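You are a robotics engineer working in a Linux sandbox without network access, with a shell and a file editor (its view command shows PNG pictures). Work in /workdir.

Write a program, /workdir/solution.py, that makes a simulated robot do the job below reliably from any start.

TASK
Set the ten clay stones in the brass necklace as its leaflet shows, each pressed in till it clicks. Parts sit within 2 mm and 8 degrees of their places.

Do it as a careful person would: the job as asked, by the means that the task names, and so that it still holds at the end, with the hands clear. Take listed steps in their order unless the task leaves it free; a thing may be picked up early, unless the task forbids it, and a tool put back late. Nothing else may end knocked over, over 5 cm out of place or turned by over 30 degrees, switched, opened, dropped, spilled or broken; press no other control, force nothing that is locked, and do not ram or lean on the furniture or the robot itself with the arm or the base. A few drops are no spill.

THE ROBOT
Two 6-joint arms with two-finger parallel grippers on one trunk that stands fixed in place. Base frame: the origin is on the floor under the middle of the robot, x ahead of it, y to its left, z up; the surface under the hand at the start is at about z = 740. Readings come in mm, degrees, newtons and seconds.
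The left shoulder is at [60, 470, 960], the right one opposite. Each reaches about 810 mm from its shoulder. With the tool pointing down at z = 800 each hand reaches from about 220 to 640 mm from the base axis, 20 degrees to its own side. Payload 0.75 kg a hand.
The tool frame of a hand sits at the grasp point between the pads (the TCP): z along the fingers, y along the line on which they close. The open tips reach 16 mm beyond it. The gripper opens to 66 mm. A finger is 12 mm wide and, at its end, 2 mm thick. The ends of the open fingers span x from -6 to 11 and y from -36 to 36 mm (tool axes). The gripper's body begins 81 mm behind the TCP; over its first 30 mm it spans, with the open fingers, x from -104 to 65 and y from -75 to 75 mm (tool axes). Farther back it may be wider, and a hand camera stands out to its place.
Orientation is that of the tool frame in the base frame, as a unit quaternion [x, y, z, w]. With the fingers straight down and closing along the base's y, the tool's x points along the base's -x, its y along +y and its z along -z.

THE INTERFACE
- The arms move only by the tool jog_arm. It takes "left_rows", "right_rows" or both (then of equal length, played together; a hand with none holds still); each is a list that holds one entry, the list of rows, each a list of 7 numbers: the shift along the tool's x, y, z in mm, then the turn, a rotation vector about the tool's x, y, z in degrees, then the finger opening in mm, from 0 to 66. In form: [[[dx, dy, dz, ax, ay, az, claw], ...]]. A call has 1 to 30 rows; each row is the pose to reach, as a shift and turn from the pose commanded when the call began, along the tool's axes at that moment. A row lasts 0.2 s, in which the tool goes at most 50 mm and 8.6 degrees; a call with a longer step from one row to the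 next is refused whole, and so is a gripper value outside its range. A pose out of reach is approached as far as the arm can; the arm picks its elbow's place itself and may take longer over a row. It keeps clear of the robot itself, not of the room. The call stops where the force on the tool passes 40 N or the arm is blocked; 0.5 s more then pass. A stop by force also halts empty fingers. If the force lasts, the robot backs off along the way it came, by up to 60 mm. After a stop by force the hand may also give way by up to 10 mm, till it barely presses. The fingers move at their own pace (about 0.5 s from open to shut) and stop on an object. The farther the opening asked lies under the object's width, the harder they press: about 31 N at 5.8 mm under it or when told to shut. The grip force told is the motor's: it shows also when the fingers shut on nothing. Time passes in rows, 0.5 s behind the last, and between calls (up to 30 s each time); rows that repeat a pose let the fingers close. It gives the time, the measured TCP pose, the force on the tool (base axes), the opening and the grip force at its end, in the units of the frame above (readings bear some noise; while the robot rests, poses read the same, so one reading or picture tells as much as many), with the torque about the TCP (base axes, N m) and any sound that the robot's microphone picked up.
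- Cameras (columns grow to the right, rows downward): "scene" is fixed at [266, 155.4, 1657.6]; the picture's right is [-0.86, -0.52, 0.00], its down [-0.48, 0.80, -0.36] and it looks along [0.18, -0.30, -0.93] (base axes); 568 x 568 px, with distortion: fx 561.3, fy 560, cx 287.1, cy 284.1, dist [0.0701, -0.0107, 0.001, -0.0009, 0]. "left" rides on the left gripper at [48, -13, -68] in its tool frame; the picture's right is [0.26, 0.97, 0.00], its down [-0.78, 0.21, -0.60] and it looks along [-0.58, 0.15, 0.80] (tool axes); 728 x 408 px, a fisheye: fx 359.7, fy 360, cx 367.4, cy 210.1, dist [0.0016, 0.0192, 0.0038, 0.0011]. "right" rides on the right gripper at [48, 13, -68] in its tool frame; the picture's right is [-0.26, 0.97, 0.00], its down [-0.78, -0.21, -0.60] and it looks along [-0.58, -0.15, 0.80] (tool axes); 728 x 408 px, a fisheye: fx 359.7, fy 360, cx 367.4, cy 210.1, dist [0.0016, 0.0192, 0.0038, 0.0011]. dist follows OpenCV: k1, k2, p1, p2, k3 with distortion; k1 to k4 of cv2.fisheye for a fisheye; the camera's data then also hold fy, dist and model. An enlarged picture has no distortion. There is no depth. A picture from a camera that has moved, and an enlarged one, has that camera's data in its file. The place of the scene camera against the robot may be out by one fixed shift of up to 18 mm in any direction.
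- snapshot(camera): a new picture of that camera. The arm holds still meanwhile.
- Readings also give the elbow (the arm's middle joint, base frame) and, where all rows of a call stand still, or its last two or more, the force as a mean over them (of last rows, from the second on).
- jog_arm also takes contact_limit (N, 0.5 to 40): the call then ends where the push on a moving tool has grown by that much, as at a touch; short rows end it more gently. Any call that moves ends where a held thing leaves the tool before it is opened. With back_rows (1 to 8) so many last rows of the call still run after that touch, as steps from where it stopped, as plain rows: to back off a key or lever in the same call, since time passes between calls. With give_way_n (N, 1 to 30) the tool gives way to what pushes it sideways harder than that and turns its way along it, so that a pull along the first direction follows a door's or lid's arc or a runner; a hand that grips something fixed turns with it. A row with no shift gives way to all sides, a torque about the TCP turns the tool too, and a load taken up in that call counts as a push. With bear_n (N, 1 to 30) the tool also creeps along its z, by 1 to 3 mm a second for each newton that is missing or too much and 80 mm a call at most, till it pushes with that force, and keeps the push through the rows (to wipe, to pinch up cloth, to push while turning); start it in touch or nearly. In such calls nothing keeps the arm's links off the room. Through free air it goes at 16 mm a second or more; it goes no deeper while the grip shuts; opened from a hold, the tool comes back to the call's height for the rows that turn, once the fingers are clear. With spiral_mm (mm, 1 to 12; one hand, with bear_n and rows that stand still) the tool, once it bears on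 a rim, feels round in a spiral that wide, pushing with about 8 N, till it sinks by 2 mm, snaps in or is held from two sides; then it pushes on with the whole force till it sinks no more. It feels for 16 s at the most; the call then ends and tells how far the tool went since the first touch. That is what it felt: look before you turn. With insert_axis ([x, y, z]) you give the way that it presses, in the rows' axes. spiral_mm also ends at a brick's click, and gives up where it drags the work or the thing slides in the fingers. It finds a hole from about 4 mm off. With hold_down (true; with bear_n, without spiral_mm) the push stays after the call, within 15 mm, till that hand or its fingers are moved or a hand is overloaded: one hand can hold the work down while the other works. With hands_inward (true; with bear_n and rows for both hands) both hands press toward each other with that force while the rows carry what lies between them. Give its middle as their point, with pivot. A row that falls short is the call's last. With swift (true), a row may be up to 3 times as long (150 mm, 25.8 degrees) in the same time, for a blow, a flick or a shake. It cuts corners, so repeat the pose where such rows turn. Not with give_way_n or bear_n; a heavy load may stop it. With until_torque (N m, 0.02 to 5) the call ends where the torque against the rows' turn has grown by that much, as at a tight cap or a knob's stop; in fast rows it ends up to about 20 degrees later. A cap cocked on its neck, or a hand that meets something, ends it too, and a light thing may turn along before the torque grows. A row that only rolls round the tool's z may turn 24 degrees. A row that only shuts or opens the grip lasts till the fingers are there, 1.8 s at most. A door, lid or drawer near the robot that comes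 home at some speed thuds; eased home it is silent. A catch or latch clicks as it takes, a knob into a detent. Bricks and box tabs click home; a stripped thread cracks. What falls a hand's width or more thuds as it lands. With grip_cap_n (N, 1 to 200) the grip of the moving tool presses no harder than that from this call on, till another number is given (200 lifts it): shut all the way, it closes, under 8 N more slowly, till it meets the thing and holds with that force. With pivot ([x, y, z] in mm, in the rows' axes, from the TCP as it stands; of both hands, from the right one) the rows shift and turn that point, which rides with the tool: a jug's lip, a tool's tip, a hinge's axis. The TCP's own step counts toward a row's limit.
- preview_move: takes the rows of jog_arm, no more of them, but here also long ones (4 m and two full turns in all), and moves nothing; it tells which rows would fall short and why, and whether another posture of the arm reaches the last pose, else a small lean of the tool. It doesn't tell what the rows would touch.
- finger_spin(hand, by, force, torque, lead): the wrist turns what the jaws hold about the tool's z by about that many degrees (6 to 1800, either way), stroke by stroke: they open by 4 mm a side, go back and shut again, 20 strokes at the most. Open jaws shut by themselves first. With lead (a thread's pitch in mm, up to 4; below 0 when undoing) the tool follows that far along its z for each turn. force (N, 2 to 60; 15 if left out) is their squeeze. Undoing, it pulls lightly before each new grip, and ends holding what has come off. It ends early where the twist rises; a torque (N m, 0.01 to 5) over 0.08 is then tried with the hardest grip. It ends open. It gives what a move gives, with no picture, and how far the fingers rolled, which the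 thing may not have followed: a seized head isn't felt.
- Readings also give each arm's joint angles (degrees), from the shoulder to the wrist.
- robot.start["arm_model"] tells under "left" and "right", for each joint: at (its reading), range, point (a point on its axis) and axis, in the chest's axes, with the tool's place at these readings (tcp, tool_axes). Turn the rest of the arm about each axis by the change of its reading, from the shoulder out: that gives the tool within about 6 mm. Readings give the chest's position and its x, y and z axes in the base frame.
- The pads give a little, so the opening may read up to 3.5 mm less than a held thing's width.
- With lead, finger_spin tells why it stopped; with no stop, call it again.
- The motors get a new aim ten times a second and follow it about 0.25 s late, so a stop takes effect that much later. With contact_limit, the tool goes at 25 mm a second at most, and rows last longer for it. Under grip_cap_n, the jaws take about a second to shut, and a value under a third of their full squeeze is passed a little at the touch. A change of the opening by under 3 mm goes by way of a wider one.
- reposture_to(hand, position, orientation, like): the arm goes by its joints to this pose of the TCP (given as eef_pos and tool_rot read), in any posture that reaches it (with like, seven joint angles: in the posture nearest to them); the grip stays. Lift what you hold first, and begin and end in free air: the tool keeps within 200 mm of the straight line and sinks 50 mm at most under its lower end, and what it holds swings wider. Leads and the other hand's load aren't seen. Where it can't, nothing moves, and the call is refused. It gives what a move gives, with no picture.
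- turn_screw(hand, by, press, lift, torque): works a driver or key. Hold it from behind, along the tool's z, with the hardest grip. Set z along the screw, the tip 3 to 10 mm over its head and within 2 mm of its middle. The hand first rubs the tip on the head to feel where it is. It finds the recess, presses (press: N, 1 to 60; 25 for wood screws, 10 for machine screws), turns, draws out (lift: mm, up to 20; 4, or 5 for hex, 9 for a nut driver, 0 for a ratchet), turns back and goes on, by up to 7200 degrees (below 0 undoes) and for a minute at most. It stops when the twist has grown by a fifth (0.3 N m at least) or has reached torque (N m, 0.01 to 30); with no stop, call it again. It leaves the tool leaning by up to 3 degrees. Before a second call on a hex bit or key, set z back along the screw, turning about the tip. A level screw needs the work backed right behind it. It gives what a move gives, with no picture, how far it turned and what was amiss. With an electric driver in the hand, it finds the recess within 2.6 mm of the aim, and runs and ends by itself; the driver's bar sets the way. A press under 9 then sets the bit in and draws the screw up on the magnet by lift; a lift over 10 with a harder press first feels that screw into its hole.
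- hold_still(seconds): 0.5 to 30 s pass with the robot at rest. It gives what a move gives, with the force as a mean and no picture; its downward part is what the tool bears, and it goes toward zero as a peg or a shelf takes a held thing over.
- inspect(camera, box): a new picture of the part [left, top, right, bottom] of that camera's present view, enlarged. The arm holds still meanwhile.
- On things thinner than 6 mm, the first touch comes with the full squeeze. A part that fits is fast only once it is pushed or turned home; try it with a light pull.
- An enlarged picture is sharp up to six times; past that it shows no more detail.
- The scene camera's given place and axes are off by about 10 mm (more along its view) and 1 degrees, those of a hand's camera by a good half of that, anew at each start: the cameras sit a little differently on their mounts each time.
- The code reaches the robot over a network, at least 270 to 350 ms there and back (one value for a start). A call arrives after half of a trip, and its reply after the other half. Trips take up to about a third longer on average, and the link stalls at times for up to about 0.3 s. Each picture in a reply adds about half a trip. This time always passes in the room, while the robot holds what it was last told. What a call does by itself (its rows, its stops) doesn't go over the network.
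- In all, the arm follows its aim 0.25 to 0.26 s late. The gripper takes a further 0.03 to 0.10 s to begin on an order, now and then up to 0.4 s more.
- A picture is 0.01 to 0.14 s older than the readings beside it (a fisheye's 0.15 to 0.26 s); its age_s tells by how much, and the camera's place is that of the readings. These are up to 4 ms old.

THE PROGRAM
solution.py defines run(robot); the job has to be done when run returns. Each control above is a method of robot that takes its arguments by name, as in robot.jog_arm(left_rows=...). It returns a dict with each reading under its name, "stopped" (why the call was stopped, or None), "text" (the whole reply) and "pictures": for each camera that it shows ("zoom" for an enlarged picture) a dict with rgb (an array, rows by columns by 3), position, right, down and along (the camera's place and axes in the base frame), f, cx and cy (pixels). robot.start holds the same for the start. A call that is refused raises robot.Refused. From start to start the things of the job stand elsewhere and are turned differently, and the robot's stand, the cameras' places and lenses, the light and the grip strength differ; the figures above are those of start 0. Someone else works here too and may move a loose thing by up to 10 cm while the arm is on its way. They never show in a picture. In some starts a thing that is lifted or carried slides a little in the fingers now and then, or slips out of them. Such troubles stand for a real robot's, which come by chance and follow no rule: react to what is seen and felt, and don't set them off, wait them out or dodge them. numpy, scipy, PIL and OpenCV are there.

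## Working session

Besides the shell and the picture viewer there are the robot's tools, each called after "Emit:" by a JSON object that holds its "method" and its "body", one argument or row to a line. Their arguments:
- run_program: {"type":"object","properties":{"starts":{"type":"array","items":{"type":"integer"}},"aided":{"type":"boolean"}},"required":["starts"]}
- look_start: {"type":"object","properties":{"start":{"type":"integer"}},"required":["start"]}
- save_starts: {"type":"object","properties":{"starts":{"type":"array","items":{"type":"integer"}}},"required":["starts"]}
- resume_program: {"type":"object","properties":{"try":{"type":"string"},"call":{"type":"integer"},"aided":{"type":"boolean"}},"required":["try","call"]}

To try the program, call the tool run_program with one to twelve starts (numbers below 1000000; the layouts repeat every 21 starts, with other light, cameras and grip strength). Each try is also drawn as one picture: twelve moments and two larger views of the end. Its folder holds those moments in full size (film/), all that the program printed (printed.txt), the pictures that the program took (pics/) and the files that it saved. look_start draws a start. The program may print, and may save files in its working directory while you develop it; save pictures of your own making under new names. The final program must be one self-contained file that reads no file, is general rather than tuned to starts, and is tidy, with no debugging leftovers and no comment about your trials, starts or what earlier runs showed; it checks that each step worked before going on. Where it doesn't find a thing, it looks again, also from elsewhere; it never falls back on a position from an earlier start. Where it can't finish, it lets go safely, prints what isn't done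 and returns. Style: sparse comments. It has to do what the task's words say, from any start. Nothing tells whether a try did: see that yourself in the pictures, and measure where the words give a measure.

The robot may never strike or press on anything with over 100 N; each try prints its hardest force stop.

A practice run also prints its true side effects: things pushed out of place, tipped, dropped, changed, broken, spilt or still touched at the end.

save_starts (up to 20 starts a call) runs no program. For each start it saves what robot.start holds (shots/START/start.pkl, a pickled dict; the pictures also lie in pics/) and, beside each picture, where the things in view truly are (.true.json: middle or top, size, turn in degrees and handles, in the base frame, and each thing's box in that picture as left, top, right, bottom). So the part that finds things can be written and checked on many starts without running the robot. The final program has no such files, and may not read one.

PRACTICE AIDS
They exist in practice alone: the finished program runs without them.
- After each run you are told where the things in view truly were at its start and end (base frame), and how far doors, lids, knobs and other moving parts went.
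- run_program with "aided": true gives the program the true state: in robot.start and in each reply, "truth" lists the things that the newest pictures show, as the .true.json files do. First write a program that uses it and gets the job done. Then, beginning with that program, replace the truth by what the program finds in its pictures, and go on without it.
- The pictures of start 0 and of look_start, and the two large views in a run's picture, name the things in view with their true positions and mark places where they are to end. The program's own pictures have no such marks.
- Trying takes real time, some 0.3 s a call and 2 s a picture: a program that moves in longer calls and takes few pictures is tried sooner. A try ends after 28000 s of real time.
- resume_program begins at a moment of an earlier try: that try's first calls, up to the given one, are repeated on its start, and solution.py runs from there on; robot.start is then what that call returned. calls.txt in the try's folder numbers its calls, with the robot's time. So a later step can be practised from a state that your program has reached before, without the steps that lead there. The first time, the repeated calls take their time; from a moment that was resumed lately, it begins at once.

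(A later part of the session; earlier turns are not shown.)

Emit:
{"method": "run_program", "body": {
  "starts": [0,2,3,6,7,8,10,11,12,13,14,19]
}}

```text
start 0: the program ran to its end; ended at 469 s after 334 calls; force stops 0; side effects: none; picture: runs/013_start0/film.png
truly, at the start (base frame, mm): large daisy stone middle [587.0, -229.0, 745.0], turned 96.0 degrees; small daisy stone middle [587.0, 185.0, 745.0], turned -99.0 degrees; small daisy stone middle [424.0, -257.0, 745.0], turned -103.0 degrees; square pink stone middle [475.0, 174.0, 745.0], turned -114.0 degrees; square pink stone middle [454.0, 124.0, 745.0], turned -145.0 degrees; oval teal stone middle [564.0, 118.0, 745.0], turned -68.0 degrees; oval teal stone middle [626.0, -277.0, 745.0], turned 24.0 degrees; round yellow stone middle [647.0, 111.0, 745.0], turned 113.0 degrees; round yellow stone middle [382.0, -246.0, 745.0], turned -62.0 degrees; purple teardrop stone middle [525.0, -246.0, 745.0], turned -21.0 degrees; brass necklace middle [544.0, -40.0, 753.0], turned -90.0 degrees; setting pad middle [545.0, -40.0, 745.0], turned -90.0 degrees; brass piston middle [485.0, 305.0, 748.0], turned -90.0 degrees; die disc middle [575.0, 300.0, 757.0], turned -90.0 degrees; die rest middle [575.0, 300.0, 747.0], turned -90.0 degrees; extruder nozzle middle [515.0, 360.0, 749.0], turned -90.0 degrees
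truly, at the end (base frame, mm): large daisy stone middle [500.0, -40.0, 757.0], turned 137.0 degrees; small daisy stone middle [512.0, -4.0, 757.0], turned -89.0 degrees; small daisy stone middle [513.0, -75.0, 757.0], turned -161.0 degrees; square pink stone middle [535.0, -100.0, 757.0], turned -89.0 degrees; square pink stone middle [533.0, 22.0, 757.0], turned -89.0 degrees; oval teal stone middle [562.0, 33.0, 757.0], turned -90.0 degrees; oval teal stone middle [565.0, -110.0, 757.0], turned 91.0 degrees; round yellow stone middle [589.0, 35.0, 757.0], turned 114.0 degrees; round yellow stone middle [592.0, -111.0, 757.0], turned -153.0 degrees; purple teardrop stone middle [459.0, -41.0, 757.0], turned -89.0 degrees; brass piston middle [485.0, 305.0, 748.0], turned -90.0 degrees; extruder nozzle middle [515.0, 360.0, 749.0], turned -90.0 degrees; extruder stand middle [575.0, 485.0, 765.0], turned -90.0 degrees; die disc middle [575.0, 300.0, 757.0], turned -90.0 degrees; die rest middle [575.0, 300.0, 747.0], turned -90.0 degrees
254 357s Trying again: the fingers did not get round the yellow round stone.
334 469s All ten stones are set.

start 2: the program ran to its end; ended at 441 s after 287 calls; force stops 0; side effects: none; picture: runs/013_start2/film.png
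truly, at the start (base frame, mm): large daisy stone middle [292.0, -241.0, 745.0], turned 2.0 degrees; small daisy stone middle [547.0, 143.0, 745.0], turned -67.0 degrees; small daisy stone middle [287.0, 18.0, 745.0], turned 41.0 degrees; square pink stone middle [625.0, -73.0, 745.0], turned -65.0 degrees; square pink stone middle [468.0, -267.0, 745.0], turned -178.0 degrees; oval teal stone middle [281.0, -28.0, 745.0], turned 166.0 degrees; oval teal stone middle [613.0, -194.0, 745.0], turned -43.0 degrees; round yellow stone middle [500.0, 235.0, 745.0], turned -138.0 degrees; round yellow stone middle [388.0, -264.0, 745.0], turned -32.0 degrees; purple teardrop stone middle [427.0, 212.0, 745.0], turned -3.0 degrees; brass necklace middle [444.0, -40.0, 753.0], turned -90.0 degrees; setting pad middle [445.0, -40.0, 745.0], turned -90.0 degrees; brass piston middle [385.0, 305.0, 748.0], turned -90.0 degrees; die disc middle [475.0, 300.0, 757.0], turned -90.0 degrees; die rest middle [475.0, 300.0, 747.0], turned -90.0 degrees
truly, at the end (base frame, mm): large daisy stone middle [399.0, -40.0, 757.0], turned -45.0 degrees; small daisy stone middle [413.0, -4.0, 757.0], turned -90.0 degrees; small daisy stone middle [412.0, -76.0, 757.0], turned 54.0 degrees; square pink stone middle [434.0, 21.0, 757.0], turned -1.0 degrees; square pink stone middle [433.0, -101.0, 757.0], turned -91.0 degrees; oval teal stone middle [464.0, 32.0, 757.0], turned -91.0 degrees; oval teal stone middle [462.0, -112.0, 757.0], turned -90.0 degrees; round yellow stone middle [491.0, 32.0, 757.0], turned 165.0 degrees; round yellow stone middle [489.0, -114.0, 757.0], turned -65.0 degrees; purple teardrop stone middle [358.0, -39.0, 757.0], turned -90.0 degrees; extruder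 nozzle middle [415.0, 360.0, 749.0], turned -90.0 degrees; brass piston middle [385.0, 305.0, 748.0], turned -90.0 degrees; extruder stand middle [475.0, 485.0, 765.0], turned -90.0 degrees; die disc middle [475.0, 300.0, 757.0], turned -90.0 degrees; die rest middle [475.0, 300.0, 747.0], turned -90.0 degrees; extruder barrel middle [545.0, 355.0, 783.0], turned -90.0 degrees
287 440s All ten stones are set.

start 3: the program ran to its end; ended at 441 s after 286 calls; force stops 0; side effects: none; picture: runs/013_start3/film.png
truly, at the start (base frame, mm): large daisy stone middle [221.0, 3.0, 745.0], turned -37.0 degrees; small daisy stone middle [391.0, 126.0, 745.0], turned -84.0 degrees; small daisy stone middle [312.0, -230.0, 745.0], turned -42.0 degrees; square pink stone middle [351.0, 253.0, 745.0], turned 128.0 degrees; square pink stone middle [407.0, -343.0, 745.0], turned -101.0 degrees; oval teal stone middle [516.0, 163.0, 745.0], turned 122.0 degrees; oval teal stone middle [491.0, -225.0, 745.0], turned -21.0 degrees; round yellow stone middle [438.0, 156.0, 745.0], turned 23.0 degrees; round yellow stone middle [260.0, -284.0, 745.0], turned -5.0 degrees; purple teardrop stone middle [304.0, 222.0, 745.0], turned 154.0 degrees; brass necklace middle [394.0, -40.0, 753.0], turned -90.0 degrees; setting pad middle [395.0, -40.0, 745.0], turned -90.0 degrees; necklace leaflet middle [671.0, 7.0, 873.0], turned -83.0 degrees; brass piston middle [335.0, 305.0, 748.0], turned -90.0 degrees; die disc middle [425.0, 300.0, 757.0], turned -90.0 degrees; die rest middle [425.0, 300.0, 747.0], turned -90.0 degrees
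truly, at the end (base frame, mm): large daisy stone middle [350.0, -40.0, 757.0], turned 45.0 degrees; small daisy stone middle [363.0, -4.0, 757.0], turned -90.0 degrees; small daisy stone middle [363.0, -75.0, 757.0], turned -18.0 degrees; square pink stone middle [384.0, 21.0, 757.0], turned 90.0 degrees; square pink stone middle [384.0, -101.0, 757.0], turned 0.0 degrees; oval teal stone middle [414.0, 32.0, 757.0], turned -92.0 degrees; oval teal stone middle [414.0, -112.0, 757.0], turned -90.0 degrees; round yellow stone middle [441.0, 33.0, 757.0], turned 25.0 degrees; round yellow stone middle [440.0, -113.0, 757.0], turned -39.0 degrees; purple teardrop stone middle [309.0, -40.0, 757.0], turned -90.0 degrees; extruder nozzle middle [365.0, 360.0, 749.0], turned -90.0 degrees; brass piston middle [335.0, 305.0, 748.0], turned -90.0 degrees; extruder stand middle [425.0, 485.0, 765.0], turned -90.0 degrees; die disc middle [425.0, 300.0, 757.0], turned -90.0 degrees; die rest middle [425.0, 300.0, 747.0], turned -90.0 degrees; extruder barrel middle [495.0, 355.0, 783.0], turned -90.0 degrees
286 441s All ten stones are set.

start 6: the program ran to its end; ended at 380 s after 260 calls; force stops 0; side effects: nk dot a is still touched; picture: runs/013_start6/film.png
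truly, at the start (base frame, mm): large daisy stone middle [490.0, -251.0, 745.0], turned 61.0 degrees; small daisy stone middle [368.0, 152.0, 745.0], turned 51.0 degrees; small daisy stone middle [390.0, -295.0, 745.0], turned 171.0 degrees; square pink stone middle [428.0, 147.0, 745.0], turned 121.0 degrees; square pink stone middle [387.0, -222.0, 745.0], turned 105.0 degrees; oval teal stone middle [345.0, 102.0, 745.0], turned 104.0 degrees; oval teal stone middle [516.0, -193.0, 745.0], turned -83.0 degrees; round yellow stone middle [308.0, -184.0, 745.0], turned -33.0 degrees; round yellow stone middle [439.0, -253.0, 745.0], turned -51.0 degrees; purple teardrop stone middle [565.0, 218.0, 745.0], turned 11.0 degrees; brass necklace middle [444.0, -40.0, 753.0], turned -90.0 degrees; setting pad middle [445.0, -40.0, 745.0], turned -90.0 degrees; brass piston middle [385.0, 305.0, 748.0], turned -90.0 degrees; die disc middle [475.0, 300.0, 757.0], turned -90.0 degrees; die rest middle [475.0, 300.0, 747.0], turned -90.0 degrees; necklace leaflet middle [715.0, -41.0, 873.0], turned -95.0 degrees
truly, at the end (base frame, mm): large daisy stone middle [400.0, -40.0, 757.0], turned 91.0 degrees; small daisy stone middle [414.0, -4.0, 757.0], turned 125.0 degrees; small daisy stone middle [413.0, -76.0, 757.0], turned -162.0 degrees; square pink stone middle [435.0, 21.0, 757.0], turned 90.0 degrees; square pink stone middle [435.0, -101.0, 757.0], turned -180.0 degrees; oval teal stone middle [464.0, 32.0, 757.0], turned 90.0 degrees; oval teal stone middle [464.0, -112.0, 757.0], turned -90.0 degrees; round yellow stone middle [311.0, -186.0, 770.0], turned -37.0 degrees; round yellow stone middle [491.0, -113.0, 757.0], turned -50.0 degrees; purple teardrop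 stone middle [565.0, 218.0, 745.0], turned 11.0 degrees; brass necklace middle [444.0, -40.0, 753.0], turned -90.0 degrees; setting pad middle [445.0, -40.0, 745.0], turned -90.0 degrees; extruder nozzle middle [415.0, 360.0, 749.0], turned -90.0 degrees; brass piston middle [385.0, 305.0, 748.0], turned -90.0 degrees; extruder stand middle [475.0, 485.0, 765.0], turned -90.0 degrees; die disc middle [475.0, 300.0, 757.0], turned -90.0 degrees
229 340s Trying again: the yellow round stone was not seen in the fingers.
233 351s Trying again: the yellow round stone was not seen in the fingers.
236 354s Trying again: the yellow round stone was not seen in the fingers.
239 357s Trying again: the yellow round stone was not seen in the fingers.
242 360s Trying again: the yellow round stone was not seen in the fingers.
245 363s Trying again: the yellow round stone was not seen in the fingers.
248 367s Trying again: the yellow round stone was not seen in the fingers.
251 370s Stopped: the yellow round stone was not seen in the fingers.
254 373s While leaving: the yellow round stone was not seen in the fingers.
257 376s While leaving: the yellow round stone was not seen in the fingers.
260 379s While leaving: the yellow round stone was not seen in the fingers.
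260 379s Not set: yellow round, purple teardrop.

start 7: the program ran to its end; ended at 547 s after 330 calls; force stops 0; side effects: none; picture: runs/013_start7/film.png
truly, at the start (base frame, mm): large daisy stone middle [369.0, -204.0, 745.0], turned 102.0 degrees; small daisy stone middle [379.0, 220.0, 745.0], turned 35.0 degrees; small daisy stone middle [398.0, -318.0, 745.0], turned -120.0 degrees; square pink stone middle [368.0, 131.0, 745.0], turned 60.0 degrees; square pink stone middle [447.0, 164.0, 745.0], turned 95.0 degrees; oval teal stone middle [459.0, 223.0, 745.0], turned -167.0 degrees; oval teal stone middle [510.0, 142.0, 745.0], turned -22.0 degrees; round yellow stone middle [654.0, -92.0, 745.0], turned -51.0 degrees; round yellow stone middle [345.0, -148.0, 745.0], turned 180.0 degrees; purple teardrop stone middle [615.0, 162.0, 745.0], turned 81.0 degrees; brass necklace middle [494.0, -40.0, 753.0], turned -90.0 degrees; setting pad middle [495.0, -40.0, 745.0], turned -90.0 degrees; brass piston middle [435.0, 305.0, 748.0], turned -90.0 degrees; die disc middle [525.0, 300.0, 757.0], turned -90.0 degrees; die rest middle [525.0, 300.0, 747.0], turned -90.0 degrees; extruder nozzle middle [465.0, 360.0, 749.0], turned -90.0 degrees
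truly, at the end (base frame, mm): large daisy stone middle [451.0, -39.0, 757.0], turned -179.0 degrees; small daisy stone middle [464.0, -3.0, 757.0], turned -162.0 degrees; small daisy stone middle [464.0, -74.0, 757.0], turned -18.0 degrees; square pink stone middle [486.0, -100.0, 757.0], turned 90.0 degrees; square pink stone middle [486.0, 22.0, 757.0], turned -180.0 degrees; oval teal stone middle [515.0, 33.0, 757.0], turned 92.0 degrees; oval teal stone middle [515.0, -111.0, 757.0], turned -90.0 degrees; round yellow stone middle [542.0, 35.0, 757.0], turned -44.0 degrees; round yellow stone middle [542.0, -112.0, 757.0], turned -121.0 degrees; purple teardrop stone middle [410.0, -39.0, 757.0], turned -91.0 degrees; extruder nozzle middle [465.0, 360.0, 749.0], turned -90.0 degrees; brass piston middle [435.0, 305.0, 748.0], turned -90.0 degrees; extruder stand middle [525.0, 485.0, 765.0], turned -90.0 degrees; die disc middle [525.0, 300.0, 757.0], turned -90.0 degrees; die rest middle [525.0, 300.0, 747.0], turned -90.0 degrees; extruder barrel middle [595.0, 355.0, 783.0], turned -90.0 degrees
180 302s Trying again: the teal oval stone is not where it was.
330 547s All ten stones are set.

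start 8: the program ran to its end; ended at 305 s after 194 calls; force stops 0; side effects: none; picture: runs/013_start8/film.png
truly, at the start (base frame, mm): large daisy stone middle [352.0, -229.0, 745.0], turned -42.0 degrees; small daisy stone middle [442.0, 133.0, 745.0], turned -22.0 degrees; small daisy stone middle [466.0, -222.0, 745.0], turned 99.0 degrees; square pink stone middle [243.0, -150.0, 745.0], turned -161.0 degrees; square pink stone middle [279.0, -200.0, 745.0], turned -112.0 degrees; oval teal stone middle [299.0, 139.0, 745.0], turned -78.0 degrees; oval teal stone middle [262.0, -312.0, 745.0], turned -75.0 degrees; round yellow stone middle [239.0, 44.0, 745.0], turned 116.0 degrees; purple teardrop stone middle [351.0, 124.0, 745.0], turned -82.0 degrees; brass necklace middle [394.0, -40.0, 753.0], turned -90.0 degrees; setting pad middle [395.0, -40.0, 745.0], turned -90.0 degrees; brass piston middle [335.0, 305.0, 748.0], turned -90.0 degrees; necklace leaflet middle [693.0, 29.0, 873.0], turned -84.0 degrees; die disc middle [425.0, 300.0, 757.0], turned -90.0 degrees; die rest middle [425.0, 300.0, 747.0], turned -90.0 degrees
truly, at the end (base frame, mm): large daisy stone middle [351.0, -39.0, 757.0], turned -44.0 degrees; small daisy stone middle [363.0, -3.0, 757.0], turned -90.0 degrees; small daisy stone middle [364.0, -74.0, 757.0], turned 127.0 degrees; square pink stone middle [243.0, -150.0, 745.0], turned -161.0 degrees; square pink stone middle [386.0, -99.0, 757.0], turned -90.0 degrees; oval teal stone middle [299.0, 139.0, 745.0], turned -78.0 degrees; oval teal stone middle [262.0, -312.0, 745.0], turned -75.0 degrees; round yellow stone middle [239.0, 44.0, 745.0], turned 116.0 degrees; round yellow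 stone middle [581.0, -240.0, 745.0], turned 104.0 degrees; purple teardrop stone middle [351.0, 124.0, 745.0], turned -82.0 degrees; extruder nozzle middle [365.0, 360.0, 749.0], turned -90.0 degrees; brass piston middle [335.0, 305.0, 748.0], turned -90.0 degrees; extruder stand middle [425.0, 485.0, 765.0], turned -90.0 degrees; die disc middle [425.0, 300.0, 757.0], turned -90.0 degrees; die rest middle [425.0, 300.0, 747.0], turned -90.0 degrees; extruder barrel middle [495.0, 355.0, 783.0], turned -90.0 degrees
81 131s Trying again: the small daisy stone is not where it was.
143 221s Trying again: the pink square stone is not between the fingers.
150 232s Trying again: the pink square stone is not between the fingers.
157 243s Trying again: the pink square stone is not between the fingers.
164 254s Trying again: the pink square stone is not between the fingers.
171 266s Trying again: the pink square stone is not between the fingers.
178 277s Trying again: the pink square stone is not between the fingers.
185 288s Trying again: the pink square stone is not between the fingers.
192 299s Stopped: the pink square stone is not between the fingers.
194 305s Not set: pink square, teal oval, teal oval, yellow round, yellow round, purple teardrop.

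start 10: the program ran to its end; ended at 417 s after 295 calls; force stops 0; side effects: nk dot a is still touched; picture: runs/013_start10/film.png
truly, at the start (base frame, mm): large daisy stone middle [307.0, -249.0, 745.0], turned -66.0 degrees; small daisy stone middle [601.0, 135.0, 745.0], turned -129.0 degrees; small daisy stone middle [465.0, -249.0, 745.0], turned -43.0 degrees; square pink stone middle [288.0, -104.0, 745.0], turned -106.0 degrees; square pink stone middle [403.0, -263.0, 745.0], turned -87.0 degrees; oval teal stone middle [431.0, 64.0, 745.0], turned -90.0 degrees; oval teal stone middle [311.0, 61.0, 745.0], turned -59.0 degrees; round yellow stone middle [493.0, 134.0, 745.0], turned 15.0 degrees; round yellow stone middle [600.0, -155.0, 745.0], turned 112.0 degrees; purple teardrop stone middle [576.0, 69.0, 745.0], turned 177.0 degrees; brass necklace middle [444.0, -90.0, 753.0], turned -90.0 degrees; setting pad middle [445.0, -90.0, 745.0], turned -90.0 degrees; brass piston middle [385.0, 255.0, 748.0], turned -90.0 degrees; die disc middle [475.0, 250.0, 757.0], turned -90.0 degrees; die rest middle [475.0, 250.0, 747.0], turned -90.0 degrees; extruder nozzle middle [415.0, 310.0, 749.0], turned -90.0 degrees
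truly, at the end (base frame, mm): large daisy stone middle [400.0, -91.0, 757.0], turned -45.0 degrees; small daisy stone middle [413.0, -55.0, 757.0], turned -162.0 degrees; small daisy stone middle [413.0, -126.0, 757.0], turned -18.0 degrees; square pink stone middle [434.0, -30.0, 757.0], turned 0.0 degrees; square pink stone middle [434.0, -152.0, 757.0], turned 0.0 degrees; oval teal stone middle [463.0, -19.0, 757.0], turned -90.0 degrees; oval teal stone middle [464.0, -163.0, 757.0], turned -91.0 degrees; round yellow stone middle [491.0, 134.0, 765.0], turned 17.0 degrees; round yellow stone middle [600.0, -155.0, 745.0], turned 112.0 degrees; purple teardrop stone middle [576.0, 69.0, 745.0], turned 177.0 degrees; die disc middle [475.0, 250.0, 757.0], turned -90.0 degrees; die rest middle [475.0, 250.0, 747.0], turned -90.0 degrees; brass piston middle [385.0, 255.0, 748.0], turned -90.0 degrees; extruder barrel middle [545.0, 305.0, 783.0], turned -90.0 degrees; extruder nozzle middle [415.0, 310.0, 749.0], turned -90.0 degrees; setting pad middle [445.0, -90.0, 745.0], turned -90.0 degrees
96 148s Trying again: the fingers did not get round the small daisy stone.
265 382s Trying again: the yellow round stone was not seen in the fingers.
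268 387s Trying again: the yellow round stone was not seen in the fingers.
271 390s Trying again: the yellow round stone was not seen in the fingers.
274 394s Trying again: the yellow round stone was not seen in the fingers.
277 397s Trying again: the yellow round stone was not seen in the fingers.
280 400s Trying again: the yellow round stone was not seen in the fingers.
283 404s Trying again: the yellow round stone was not seen in the fingers.
286 407s Stopped: the yellow round stone was not seen in the fingers.
289 410s While leaving: the yellow round stone was not seen in the fingers.
292 414s While leaving: the yellow round stone was not seen in the fingers.
295 417s While leaving: the yellow round stone was not seen in the fingers.
295 417s Not set: yellow round, yellow round, purple teardrop.

start 11: the program ran to its end; ended at 626 s after 431 calls; force stops 0; side effects: none; picture: runs/013_start11/film.png
truly, at the start (base frame, mm): large daisy stone middle [522.0, -243.0, 745.0], turned 162.0 degrees; small daisy stone middle [561.0, 75.0, 745.0], turned 88.0 degrees; small daisy stone middle [371.0, -303.0, 745.0], turned -72.0 degrees; square pink stone middle [406.0, 62.0, 745.0], turned 97.0 degrees; square pink stone middle [340.0, -259.0, 745.0], turned -178.0 degrees; oval teal stone middle [496.0, 148.0, 745.0], turned 155.0 degrees; oval teal stone middle [388.0, -253.0, 745.0], turned 153.0 degrees; round yellow stone middle [400.0, 217.0, 745.0], turned -158.0 degrees; round yellow stone middle [278.0, -60.0, 745.0], turned 107.0 degrees; purple teardrop stone middle [544.0, 126.0, 745.0], turned 179.0 degrees; brass necklace middle [444.0, -90.0, 753.0], turned -90.0 degrees; setting pad middle [445.0, -90.0, 745.0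], turned -90.0 degrees; brass piston middle [385.0, 255.0, 748.0], turned -90.0 degrees; extruder nozzle middle [415.0, 310.0, 749.0], turned -90.0 degrees; extruder barrel middle [545.0, 305.0, 783.0], turned -90.0 degrees; necklace leaflet middle [755.0, -73.0, 873.0], turned -78.0 degrees
truly, at the end (base frame, mm): large daisy stone middle [400.0, -91.0, 757.0], turned 179.0 degrees; small daisy stone middle [414.0, -56.0, 757.0], turned 52.0 degrees; small daisy stone middle [412.0, -127.0, 757.0], turned -19.0 degrees; square pink stone middle [436.0, -31.0, 757.0], turned -2.0 degrees; square pink stone middle [433.0, -153.0, 757.0], turned -93.0 degrees; oval teal stone middle [466.0, -21.0, 757.0], turned 91.0 degrees; oval teal stone middle [462.0, -165.0, 757.0], turned 91.0 degrees; round yellow stone middle [493.0, -21.0, 757.0], turned 40.0 degrees; round yellow stone middle [489.0, -167.0, 757.0], turned 64.0 degrees; purple teardrop stone middle [359.0, -90.0, 757.0], turned -89.0 degrees; extruder nozzle middle [415.0, 310.0, 749.0], turned -90.0 degrees; extruder stand middle [475.0, 435.0, 765.0], turned -90.0 degrees; brass piston middle [385.0, 255.0, 748.0], turned -90.0 degrees; die disc middle [475.0, 250.0, 757.0], turned -90.0 degrees; die rest middle [475.0, 250.0, 747.0], turned -90.0 degrees; extruder barrel middle [545.0, 305.0, 783.0], turned -90.0 degrees
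408 593s Trying again: the yellow round stone is out of reach.
411 598s Trying again: the yellow round stone is out of reach.
414 601s Trying again: the yellow round stone is out of reach.
417 605s Trying again: the yellow round stone is out of reach.
420 608s Trying again: the yellow round stone is out of reach.
423 612s Trying again: the yellow round stone is out of reach.
426 616s Trying again: the yellow round stone is out of reach.
429 619s Stopped: the yellow round stone is out of reach.
431 626s Not set: yellow round, purple teardrop.

start 12: the program ran to its end; ended at 650 s after 441 calls; force stops 0; side effects: none; picture: runs/013_start12/film.png
truly, at the start (base frame, mm): large daisy stone middle [283.0, -315.0, 745.0], turned 58.0 degrees; small daisy stone middle [314.0, 237.0, 745.0], turned 130.0 degrees; small daisy stone middle [335.0, 171.0, 745.0], turned 177.0 degrees; square pink stone middle [303.0, 114.0, 745.0], turned -117.0 degrees; square pink stone middle [329.0, -206.0, 745.0], turned 52.0 degrees; oval teal stone middle [393.0, 106.0, 745.0], turned -85.0 degrees; oval teal stone middle [444.0, -212.0, 745.0], turned -110.0 degrees; round yellow stone middle [486.0, 201.0, 745.0], turned -117.0 degrees; round yellow stone middle [531.0, -295.0, 745.0], turned 172.0 degrees; purple teardrop stone middle [541.0, 141.0, 745.0], turned 96.0 degrees; brass necklace middle [394.0, -40.0, 753.0], turned -90.0 degrees; setting pad middle [395.0, -40.0, 745.0], turned -90.0 degrees; die disc middle [425.0, 300.0, 757.0], turned -90.0 degrees; brass piston middle [335.0, 305.0, 748.0], turned -90.0 degrees; die rest middle [425.0, 300.0, 747.0], turned -90.0 degrees; necklace leaflet middle [699.0, -128.0, 873.0], turned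 -91.0 degrees
truly, at the end (base frame, mm): large daisy stone middle [350.0, -39.0, 757.0], turned 90.0 degrees; small daisy stone middle [362.0, -75.0, 757.0], turned -163.0 degrees; small daisy stone middle [364.0, -4.0, 757.0], turned 126.0 degrees; square pink stone middle [386.0, 21.0, 757.0], turned 180.0 degrees; square pink stone middle [383.0, -101.0, 757.0], turned 89.0 degrees; oval teal stone middle [415.0, 31.0, 757.0], turned -94.0 degrees; oval teal stone middle [412.0, -113.0, 757.0], turned -91.0 degrees; round yellow stone middle [442.0, 32.0, 757.0], turned -96.0 degrees; round yellow stone middle [439.0, -114.0, 757.0], turned 64.0 degrees; purple teardrop stone middle [309.0, -39.0, 757.0], turned -92.0 degrees; extruder nozzle middle [365.0, 360.0, 749.0], turned -90.0 degrees; brass piston middle [335.0, 305.0, 748.0], turned -90.0 degrees; extruder stand middle [425.0, 485.0, 765.0], turned -90.0 degrees; die disc middle [425.0, 300.0, 757.0], turned -90.0 degrees; die rest middle [425.0, 300.0, 747.0], turned -90.0 degrees; extruder barrel middle [495.0, 355.0, 783.0], turned -90.0 degrees
378 558s Trying again: the teal oval stone is out of reach.
416 611s Trying again: the yellow round stone is out of reach.
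421 624s Trying again: the yellow round stone is out of reach.
424 627s Trying again: the yellow round stone is out of reach.
427 630s Trying again: the yellow round stone is out of reach.
430 634s Trying again: the yellow round stone is out of reach.
433 637s Trying again: the yellow round stone is out of reach.
436 641s Trying again: the yellow round stone is out of reach.
439 644s Stopped: the yellow round stone is out of reach.
441 650s Not set: yellow round, purple teardrop.

start 13: the program ran to its end; ended at 597 s after 390 calls; force stops 1, the hardest at 40 N; side effects: none; picture: runs/013_start13/film.png
truly, at the start (base frame, mm): large daisy stone middle [325.0, -168.0, 745.0], turned -138.0 degrees; small daisy stone middle [599.0, 116.0, 745.0], turned -7.0 degrees; small daisy stone middle [322.0, -101.0, 745.0], turned 98.0 degrees; square pink stone middle [433.0, 168.0, 745.0], turned -80.0 degrees; square pink stone middle [448.0, -216.0, 745.0], turned 105.0 degrees; oval teal stone middle [539.0, 150.0, 745.0], turned -132.0 degrees; oval teal stone middle [357.0, -265.0, 745.0], turned -152.0 degrees; round yellow stone middle [499.0, 220.0, 745.0], turned 125.0 degrees; round yellow stone middle [324.0, -47.0, 745.0], turned 61.0 degrees; purple teardrop stone middle [630.0, 231.0, 745.0], turned -172.0 degrees; brass necklace middle [494.0, -40.0, 753.0], turned -90.0 degrees; setting pad middle [495.0, -40.0, 745.0], turned -90.0 degrees; brass piston middle [435.0, 305.0, 748.0], turned -90.0 degrees; die disc middle [525.0, 300.0, 757.0], turned -90.0 degrees; die rest middle [525.0, 300.0, 747.0], turned -90.0 degrees; extruder nozzle middle [465.0, 360.0, 749.0], turned -90.0 degrees
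truly, at the end (base frame, mm): large daisy stone middle [455.0, -44.0, 757.0], turned -40.0 degrees; small daisy stone middle [466.0, -7.0, 757.0], turned -85.0 degrees; small daisy stone middle [471.0, -78.0, 757.0], turned 130.0 degrees; square pink stone middle [486.0, 19.0, 757.0], turned 94.0 degrees; square pink stone middle [494.0, -102.0, 757.0], turned -176.0 degrees; oval teal stone middle [514.0, 32.0, 757.0], turned -87.0 degrees; oval teal stone middle [524.0, -111.0, 757.0], turned -87.0 degrees; round yellow stone middle [541.0, 35.0, 757.0], turned 67.0 degrees; round yellow stone middle [551.0, -111.0, 757.0], turned -1.0 degrees; purple teardrop stone middle [415.0, -46.0, 757.0], turned -87.0 degrees; extruder nozzle middle [465.0, 360.0, 749.0], turned -90.0 degrees; brass piston middle [435.0, 305.0, 748.0], turned -90.0 degrees; extruder stand middle [525.0, 485.0, 765.0], turned -90.0 degrees; die disc middle [525.0, 300.0, 757.0], turned -90.0 degrees; die rest middle [525.0, 300.0, 747.0], turned -90.0 degrees; extruder barrel middle [597.0, 355.0, 783.0], turned -90.0 degrees
301 477s Trying again: the left arm was stopped (stopped in row 2 (left hand): the force on the tool passed its limit at 40 N (the readings are from after the stop); the commanded pose is now the measured one).
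349 538s Trying again: the purple teardrop stone did not enter its setting.
390 597s All ten stones are set.

start 14: the program ran to its end; ended at 568 s after 362 calls; force stops 0; side effects: none; picture: runs/013_start14/film.png
truly, at the start (base frame, mm): large daisy stone middle [545.0, 127.0, 745.0], turned -27.0 degrees; small daisy stone middle [434.0, 105.0, 745.0], turned -92.0 degrees; small daisy stone middle [614.0, -251.0, 745.0], turned 12.0 degrees; square pink stone middle [514.0, 259.0, 745.0], turned 78.0 degrees; square pink stone middle [636.0, 125.0, 745.0], turned -2.0 degrees; oval teal stone middle [481.0, 161.0, 745.0], turned 143.0 degrees; oval teal stone middle [539.0, -291.0, 745.0], turned -17.0 degrees; round yellow stone middle [638.0, 205.0, 745.0], turned 40.0 degrees; round yellow stone middle [410.0, -238.0, 745.0], turned -48.0 degrees; purple teardrop stone middle [538.0, 213.0, 745.0], turned -116.0 degrees; brass necklace middle [544.0, -40.0, 753.0], turned -90.0 degrees; setting pad middle [545.0, -40.0, 745.0], turned -90.0 degrees; brass piston middle [485.0, 305.0, 748.0], turned -90.0 degrees
truly, at the end (base frame, mm): large daisy stone middle [498.0, -42.0, 757.0], turned -91.0 degrees; small daisy stone middle [512.0, -7.0, 757.0], turned 129.0 degrees; small daisy stone middle [510.0, -78.0, 757.0], turned 50.0 degrees; square pink stone middle [531.0, -104.0, 757.0], turned 89.0 degrees; square pink stone middle [534.0, 18.0, 757.0], turned -92.0 degrees; oval teal stone middle [563.0, 28.0, 757.0], turned -91.0 degrees; oval teal stone middle [560.0, -116.0, 757.0], turned -92.0 degrees; round yellow stone middle [590.0, 28.0, 757.0], turned 79.0 degrees; round yellow stone middle [586.0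, -118.0, 757.0], turned 22.0 degrees; purple teardrop stone middle [457.0, -41.0, 757.0], turned -92.0 degrees; brass piston middle [485.0, 305.0, 748.0], turned -90.0 degrees; extruder nozzle middle [515.0, 360.0, 749.0], turned -90.0 degrees; extruder stand middle [575.0, 485.0, 765.0], turned -90.0 degrees; die disc middle [575.0, 300.0, 757.0], turned -90.0 degrees; die rest middle [575.0, 300.0, 747.0], turned -90.0 degrees; extruder barrel middle [645.0, 355.0, 783.0], turned -90.0 degrees
111 185s Trying again: the small daisy stone lies askew on its setting.
239 374s Trying again: the teal oval stone lies askew on its setting.
362 568s All ten stones are set.

start 19: the program ran to its end; ended at 313 s after 204 calls; force stops 0; side effects: none; picture: runs/013_start19/film.png
truly, at the start (base frame, mm): large daisy stone middle [410.0, -344.0, 745.0], turned 24.0 degrees; small daisy stone middle [298.0, 261.0, 745.0], turned -120.0 degrees; small daisy stone middle [469.0, -325.0, 745.0], turned -80.0 degrees; square pink stone middle [454.0, 118.0, 745.0], turned 177.0 degrees; square pink stone middle [229.0, -148.0, 745.0], turned 119.0 degrees; oval teal stone middle [226.0, -33.0, 745.0], turned -175.0 degrees; oval teal stone middle [322.0, -232.0, 745.0], turned 131.0 degrees; round yellow stone middle [271.0, 159.0, 745.0], turned 131.0 degrees; round yellow stone middle [491.0, -222.0, 745.0], turned -65.0 degrees; purple teardrop stone middle [377.0, 171.0, 745.0], turned -49.0 degrees; brass necklace middle [394.0, -40.0, 753.0], turned -90.0 degrees; setting pad middle [395.0, -40.0, 745.0], turned -90.0 degrees; die disc middle [425.0, 300.0, 757.0], turned -90.0 degrees; brass piston middle [335.0, 305.0, 748.0], turned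 -90.0 degrees; die rest middle [425.0, 300.0, 747.0], turned -90.0 degrees; necklace leaflet middle [707.0, -81.0, 873.0], turned -102.0 degrees
truly, at the end (base frame, mm): large daisy stone middle [351.0, -38.0, 757.0], turned 45.0 degrees; small daisy stone middle [365.0, -2.0, 757.0], turned 125.0 degrees; small daisy stone middle [364.0, -73.0, 757.0], turned -19.0 degrees; square pink stone middle [387.0, 23.0, 757.0], turned 90.0 degrees; square pink stone middle [385.0, -99.0, 757.0], turned 178.0 degrees; oval teal stone middle [226.0, -33.0, 745.0], turned -175.0 degrees; oval teal stone middle [414.0, -110.0, 757.0], turned 89.0 degrees; round yellow stone middle [271.0, 159.0, 745.0], turned 131.0 degrees; round yellow stone middle [491.0, -222.0, 745.0], turned -65.0 degrees; purple teardrop stone middle [377.0, 171.0, 745.0], turned -49.0 degrees; extruder nozzle middle [365.0, 360.0, 749.0], turned -90.0 degrees; brass piston middle [335.0, 305.0, 748.0], turned -90.0 degrees; extruder stand middle [425.0, 485.0, 765.0], turned -90.0 degrees; die disc middle [425.0, 300.0, 757.0], turned -90.0 degrees; die rest middle [425.0, 300.0, 747.0], turned -90.0 degrees; extruder barrel middle [495.0, 355.0, 783.0], turned -90.0 degrees
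181 278s Trying again: the teal oval stone is out of reach.
184 284s Trying again: the teal oval stone is out of reach.
187 287s Trying again: the teal oval stone is out of reach.
190 291s Trying again: the teal oval stone is out of reach.
193 295s Trying again: the teal oval stone is out of reach.
196 298s Trying again: the teal oval stone is out of reach.
199 302s Trying again: the teal oval stone is out of reach.
202 306s Stopped: the teal oval stone is out of reach.
204 313s Not set: teal oval, yellow round, yellow round, purple teardrop.
```

```bash
cd /workdir && for d in runs/013_*; do sed -i 's/np.float64(\([^)]*\))/\1/g; s/array(//g' $d/said.txt; done; echo S6; grep -n "^2[12][0-9] \|^23[0-3] " runs/013_start6/said.txt | tail -22 | cut -c1-200; echo S10; grep "^2[56][0-9] " runs/013_start10/said.txt | tail -16 | cut -c1-200; echo S8;  grep "^1[345][0-9] " runs/013_start8/said.txt | tail -22 | cut -c1-200
```

```text
S6
138:210 312s held (59, 1.0, [ 0.05, -0.1 , -0.07, -0.04,  0.03, -0.01]))
139:210 312s rel [-0.38  0.33  8.38  0.66  0.6   0.06] neck 147 0.94 [ 0.08 -0.   -0.34 -0.15 -0.14 -0.06]
140:211 314s    !! snap None 
141:212 314s held (58, 1.0, [ 0.02, -0.15, -0.02, -0.09, -0.  , -0.07]))
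142:212 314s rel [-0.12 -0.01  1.98  0.66  0.43 -0.05] neck 138 0.9 [ 0.22  0.19 -0.51 -0.17 -0.14  0.11]
143:215 317s seated (120, 1.0, [-0.26,  0.01,  0.23,  0.28,  0.22, -0.12])) neck 196 0.97 [ 0.73  0.24  0.38 -0.15 -0.24 -0.19]
144:218 322s press 8 [10.0, 7.3, 0.5] [0.34 0.73 0.87]
145:219 323s SET 8 ['snap']
146:219 323s hop yellow round 7 right cost 3.7 54 24 162 7
147:221 326s stones [('yello', 304.2, -187.4, 739.9, 2.5, 0.1)]
148:223 328s pick 120 1.0 [ 0.41  0.03 -1.59 -0.   -0.01  0.81] miss [ 1.3   0.29 -1.17 -0.34 -0.06  0.97] h 1.6
149:225 330s pick 118 0.98 [ 0.75  0.19 -1.73  0.03 -0.01 -0.27] miss [-0.75  0.22 -0.56  0.19 -0.6  -1.03] h 0.2
150:226 331s width 13.7 14.99942884596257
151:229 340s held None
152:229 340s PRINT Trying again: the yellow round stone was not seen in the fingers.
153:233 351s held None
154:233 351s PRINT Trying again: the yellow round stone was not seen in the fingers.
S10
252 357s stones [('yello', 491.2, 137.1, 740.0, -2.6, 0.0), ('purpl', 575.9, 76.2, 739.4, -90.3, 0.1)]
254 361s stones [('yello', 490.1, 136.3, 740.0, -2.5, 0.0), ('purpl', 574.6, 75.6, 739.4, -91.7, 0.1)]
256 365s stones []
258 369s stones [('yello', 598.5, -152.5, 740.2, 0.9, 0.0), ('purpl', 573.0, 76.2, 739.4, -92.6, 0.0)]
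258 369s hop yellow round 7 left cost 2.9 18 -24 315 7
260 374s stones [('yello', 490.0, 135.7, 741.0, -3.0, 0.1)]
262 376s pick 119 0.99 [ 0.19  0.1   0.    0.03 -0.18 -0.84] miss [ 1.4   0.81  0.09 -0.61  0.43 -0.6 ] h -0.7
263 378s width 13.0 14.99942884596257
265 382s held None
265 382s PRINT Trying again: the yellow round stone was not seen in the fingers.
268 387s held None
268 387s PRINT Trying again: the yellow round stone was not seen in the fingers.
S8
131 204s held (68, 0.99, [-0.  ,  0.08, -0.09,  0.06,  0.25,  0.35]))
131 204s rel [ 0.27  0.17  3.41  0.66  0.19 -0.55] neck 86 0.88 [ 0.68  1.44 -0.22 -0.01 -0.02  0.6 ]
132 206s    !! pop None 
134 207s seated (110, 0.92, [ 0.05,  0.57, -0.75,  2.94,  3.94,  0.12])) neck 207 0.88 [ 0.48  1.64  0.04 -0.1  -0.07  0.62]
137 212s press 8 [5.1, 7.2, 1.0] [0.1  0.6  1.32]
138 213s    !! snap None 
138 213s press 6 [-1.8, -0.6, 4.9] [-0.    0.49  1.22]
139 215s SET 4 ['pop', 'snap']
139 215s hop pink square 3 right cost 1.5 0 12 270 3
141 219s stones [('pink ', 244.5, -146.5, 739.4, 21.1, 0.1)]
143 221s PRINT Trying again: the pink square stone is not between the fingers.
146 227s stones [('pink ', 245.1, -146.3, 739.4, 21.1, 0.0)]
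146 227s hop pink square 3 right cost 1.4 0 12 270 3
148 230s stones [('pink ', 244.4, -146.4, 739.4, 21.1, 0.0)]
150 232s PRINT Trying again: the pink square stone is not between the fingers.
153 238s stones [('pink ', 244.9, -146.4, 739.4, 21.0, 0.0)]
153 238s hop pink square 3 right cost 1.4 0 12 270 3
155 241s stones [('pink ', 244.4, -146.3, 739.4, 21.1, 0.0)]
157 243s PRINT Trying again: the pink square stone is not between the fingers.
```

```bash
cd /workdir && for s in 11 12 19; do echo S$s; grep " hop \|PRINT\| down " runs/013_start$s/said.txt | cut -c1-120 | head -60; done
```

```text
S11
32 67s hop large daisy 0 right cost 0.0 54 0 0 0
50 90s hop small daisy 2 right cost 0.3 0 8 72 2
72 117s hop small daisy 1 left cost 1.7 288 -20 0 1
95 150s hop pink square 3 left cost 2.4 0 -20 270 3
98 156s hop pink square 3 left cost 2.4 0 -20 270 3
119 185s hop pink square 4 right cost 0.4 270 8 180 4
145 221s hop teal oval 6 right cost 0.1 0 4 0 6
171 252s hop teal oval 5 left cost 4.5 180 28 0 5
200 303s hop yellow round 7 left cost 3.5 324 24 189 7
223 336s hop yellow round 8 right cost 0.0 63 0 324 8
256 383s hop purple teardrop 9 left cost 13.0 18 -12 333 None
268 406s down [ 1.75 -1.22 28.81  0.45 -0.65  0.22]
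270 408s down [ 0.08 -0.68  1.09  0.74  0.03  0.2 ]
272 411s hop purple teardrop 9 right cost 0.2 18 0 0 9
302 454s hop large daisy 0 right cost 6.7 90 0 0 0
312 468s hop small daisy 1 right cost 0.0 54 0 0 1
322 482s hop small daisy 2 right cost 0.1 9 0 72 2
332 496s hop pink square 3 right cost 4.8 0 -8 0 3
342 512s hop pink square 4 right cost 5.7 0 0 90 4
352 525s hop teal oval 5 right cost 1.9 0 -20 0 5
362 539s hop teal oval 6 right cost 0.1 0 0 0 6
390 570s hop yellow round 7 right cost 1.6 27 -20 9 7
408 593s hop yellow round 8 right cost 423.3 333 0 54 8
408 593s PRINT Trying again: the yellow round stone is out of reach.
411 598s hop yellow round 8 right cost 429.2 81 0 306 8
411 598s PRINT Trying again: the yellow round stone is out of reach.
414 601s hop yellow round 8 right cost 432.8 90 0 297 8
414 601s PRINT Trying again: the yellow round stone is out of reach.
417 605s hop yellow round 8 right cost 429.5 117 0 270 8
417 605s PRINT Trying again: the yellow round stone is out of reach.
420 608s hop yellow round 8 right cost 426.9 99 0 288 8
420 608s PRINT Trying again: the yellow round stone is out of reach.
423 612s hop yellow round 8 right cost 431.0 351 0 36 8
423 612s PRINT Trying again: the yellow round stone is out of reach.
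426 616s hop yellow round 8 right cost 432.8 45 0 342 8
426 616s PRINT Trying again: the yellow round stone is out of reach.
429 619s hop yellow round 8 right cost 429.9 18 0 9 8
429 619s PRINT Stopped: the yellow round stone is out of reach.
431 626s PRINT Not set: yellow round, purple teardrop.
S12
34 69s hop large daisy 0 right cost 0.8 18 12 45 0
56 97s hop small daisy 1 left cost 0.4 342 0 288 1
60 108s hop small daisy 1 left cost 0.3 342 0 288 1
86 137s hop small daisy 2 left cost 2.3 216 -20 72 2
118 177s hop pink square 3 left cost 0.1 0 0 270 3
148 212s hop pink square 4 right cost 0.2 0 4 90 4
170 242s hop teal oval 6 right cost 0.2 0 0 0 6
199 278s hop teal oval 5 left cost 0.3 0 -4 0 5
222 310s hop yellow round 7 left cost 0.3 315 -8 18 7
224 314s hop yellow round 7 left cost 0.3 306 -8 27 7
246 340s hop yellow round 8 right cost 0.6 135 4 252 8
275 384s hop purple teardrop 9 left cost 2.1 18 8 0 9
309 438s hop large daisy 0 right cost 6.6 45 0 45 0
320 458s hop small daisy 1 right cost 0.0 126 0 288 1
330 471s hop small daisy 2 right cost 0.1 9 0 72 2
340 484s hop pink square 3 left cost 5.6 0 0 270 3
351 504s hop pink square 4 right cost 2.5 0 0 90 4
363 526s hop teal oval 5 left cost 0.3 0 -4 0 5
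374 546s hop teal oval 6 right cost 0.2 0 0 0 6
378 558s hop teal oval 6 right cost 473.0 0 0 0 6
378 558s PRINT Trying again: the teal oval stone is out of reach.
381 563s hop teal oval 6 right cost 0.2 180 0 180 6
391 577s hop yellow round 7 left cost 0.3 333 -8 0 7
416 611s hop yellow round 8 right cost 435.1 126 0 261 8
416 611s PRINT Trying again: the yellow round stone is out of reach.
421 624s hop yellow round 8 right cost 427.7 63 0 324 8
421 624s PRINT Trying again: the yellow round stone is out of reach.
424 627s hop yellow round 8 right cost 428.8 36 0 351 8
424 627s PRINT Trying again: the yellow round stone is out of reach.
427 630s hop yellow round 8 right cost 433.6 27 0 0 8
427 630s PRINT Trying again: the yellow round stone is out of reach.
430 634s hop yellow round 8 right cost 429.5 99 0 288 8
430 634s PRINT Trying again: the yellow round stone is out of reach.
433 637s hop yellow round 8 right cost 424.9 99 0 288 8
433 637s PRINT Trying again: the yellow round stone is out of reach.
436 641s hop yellow round 8 right cost 429.3 99 0 288 8
436 641s PRINT Trying again: the yellow round stone is out of reach.
439 644s hop yellow round 8 right cost 426.1 315 0 72 8
439 644s PRINT Stopped: the yellow round stone is out of reach.
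441 650s PRINT Not set: yellow round, purple teardrop.
S19
34 71s hop large daisy 0 right cost 0.1 45 4 0 0
52 96s hop small daisy 2 right cost 0.0 0 0 72 2
72 123s hop small daisy 1 left cost 0.8 0 8 216 1
107 177s hop pink square 3 left cost 0.1 0 0 270 3
131 209s hop pink square 4 right cost 2.3 0 24 90 4
159 248s hop teal oval 6 right cost 0.3 0 8 0 6
181 278s hop teal oval 5 left cost 133.2 180 0 180 5
181 278s PRINT Trying again: the teal oval stone is out of reach.
184 284s hop teal oval 5 left cost 133.2 180 0 180 5
184 284s PRINT Trying again: the teal oval stone is out of reach.
187 287s hop teal oval 5 left cost 133.2 180 0 180 5
187 287s PRINT Trying again: the teal oval stone is out of reach.
190 291s hop teal oval 5 left cost 133.2 180 0 180 5
190 291s PRINT Trying again: the teal oval stone is out of reach.
193 295s hop teal oval 5 left cost 133.2 180 0 180 5
193 295s PRINT Trying again: the teal oval stone is out of reach.
196 298s hop teal oval 5 left cost 133.2 180 0 180 5
196 298s PRINT Trying again: the teal oval stone is out of reach.
199 302s hop teal oval 5 left cost 133.2 180 0 180 5
199 302s PRINT Trying again: the teal oval stone is out of reach.
202 306s hop teal oval 5 left cost 133.2 180 0 180 5
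202 306s PRINT Stopped: the teal oval stone is out of reach.
204 313s PRINT Not set: teal oval, yellow round, yellow round, purple teardrop.
```

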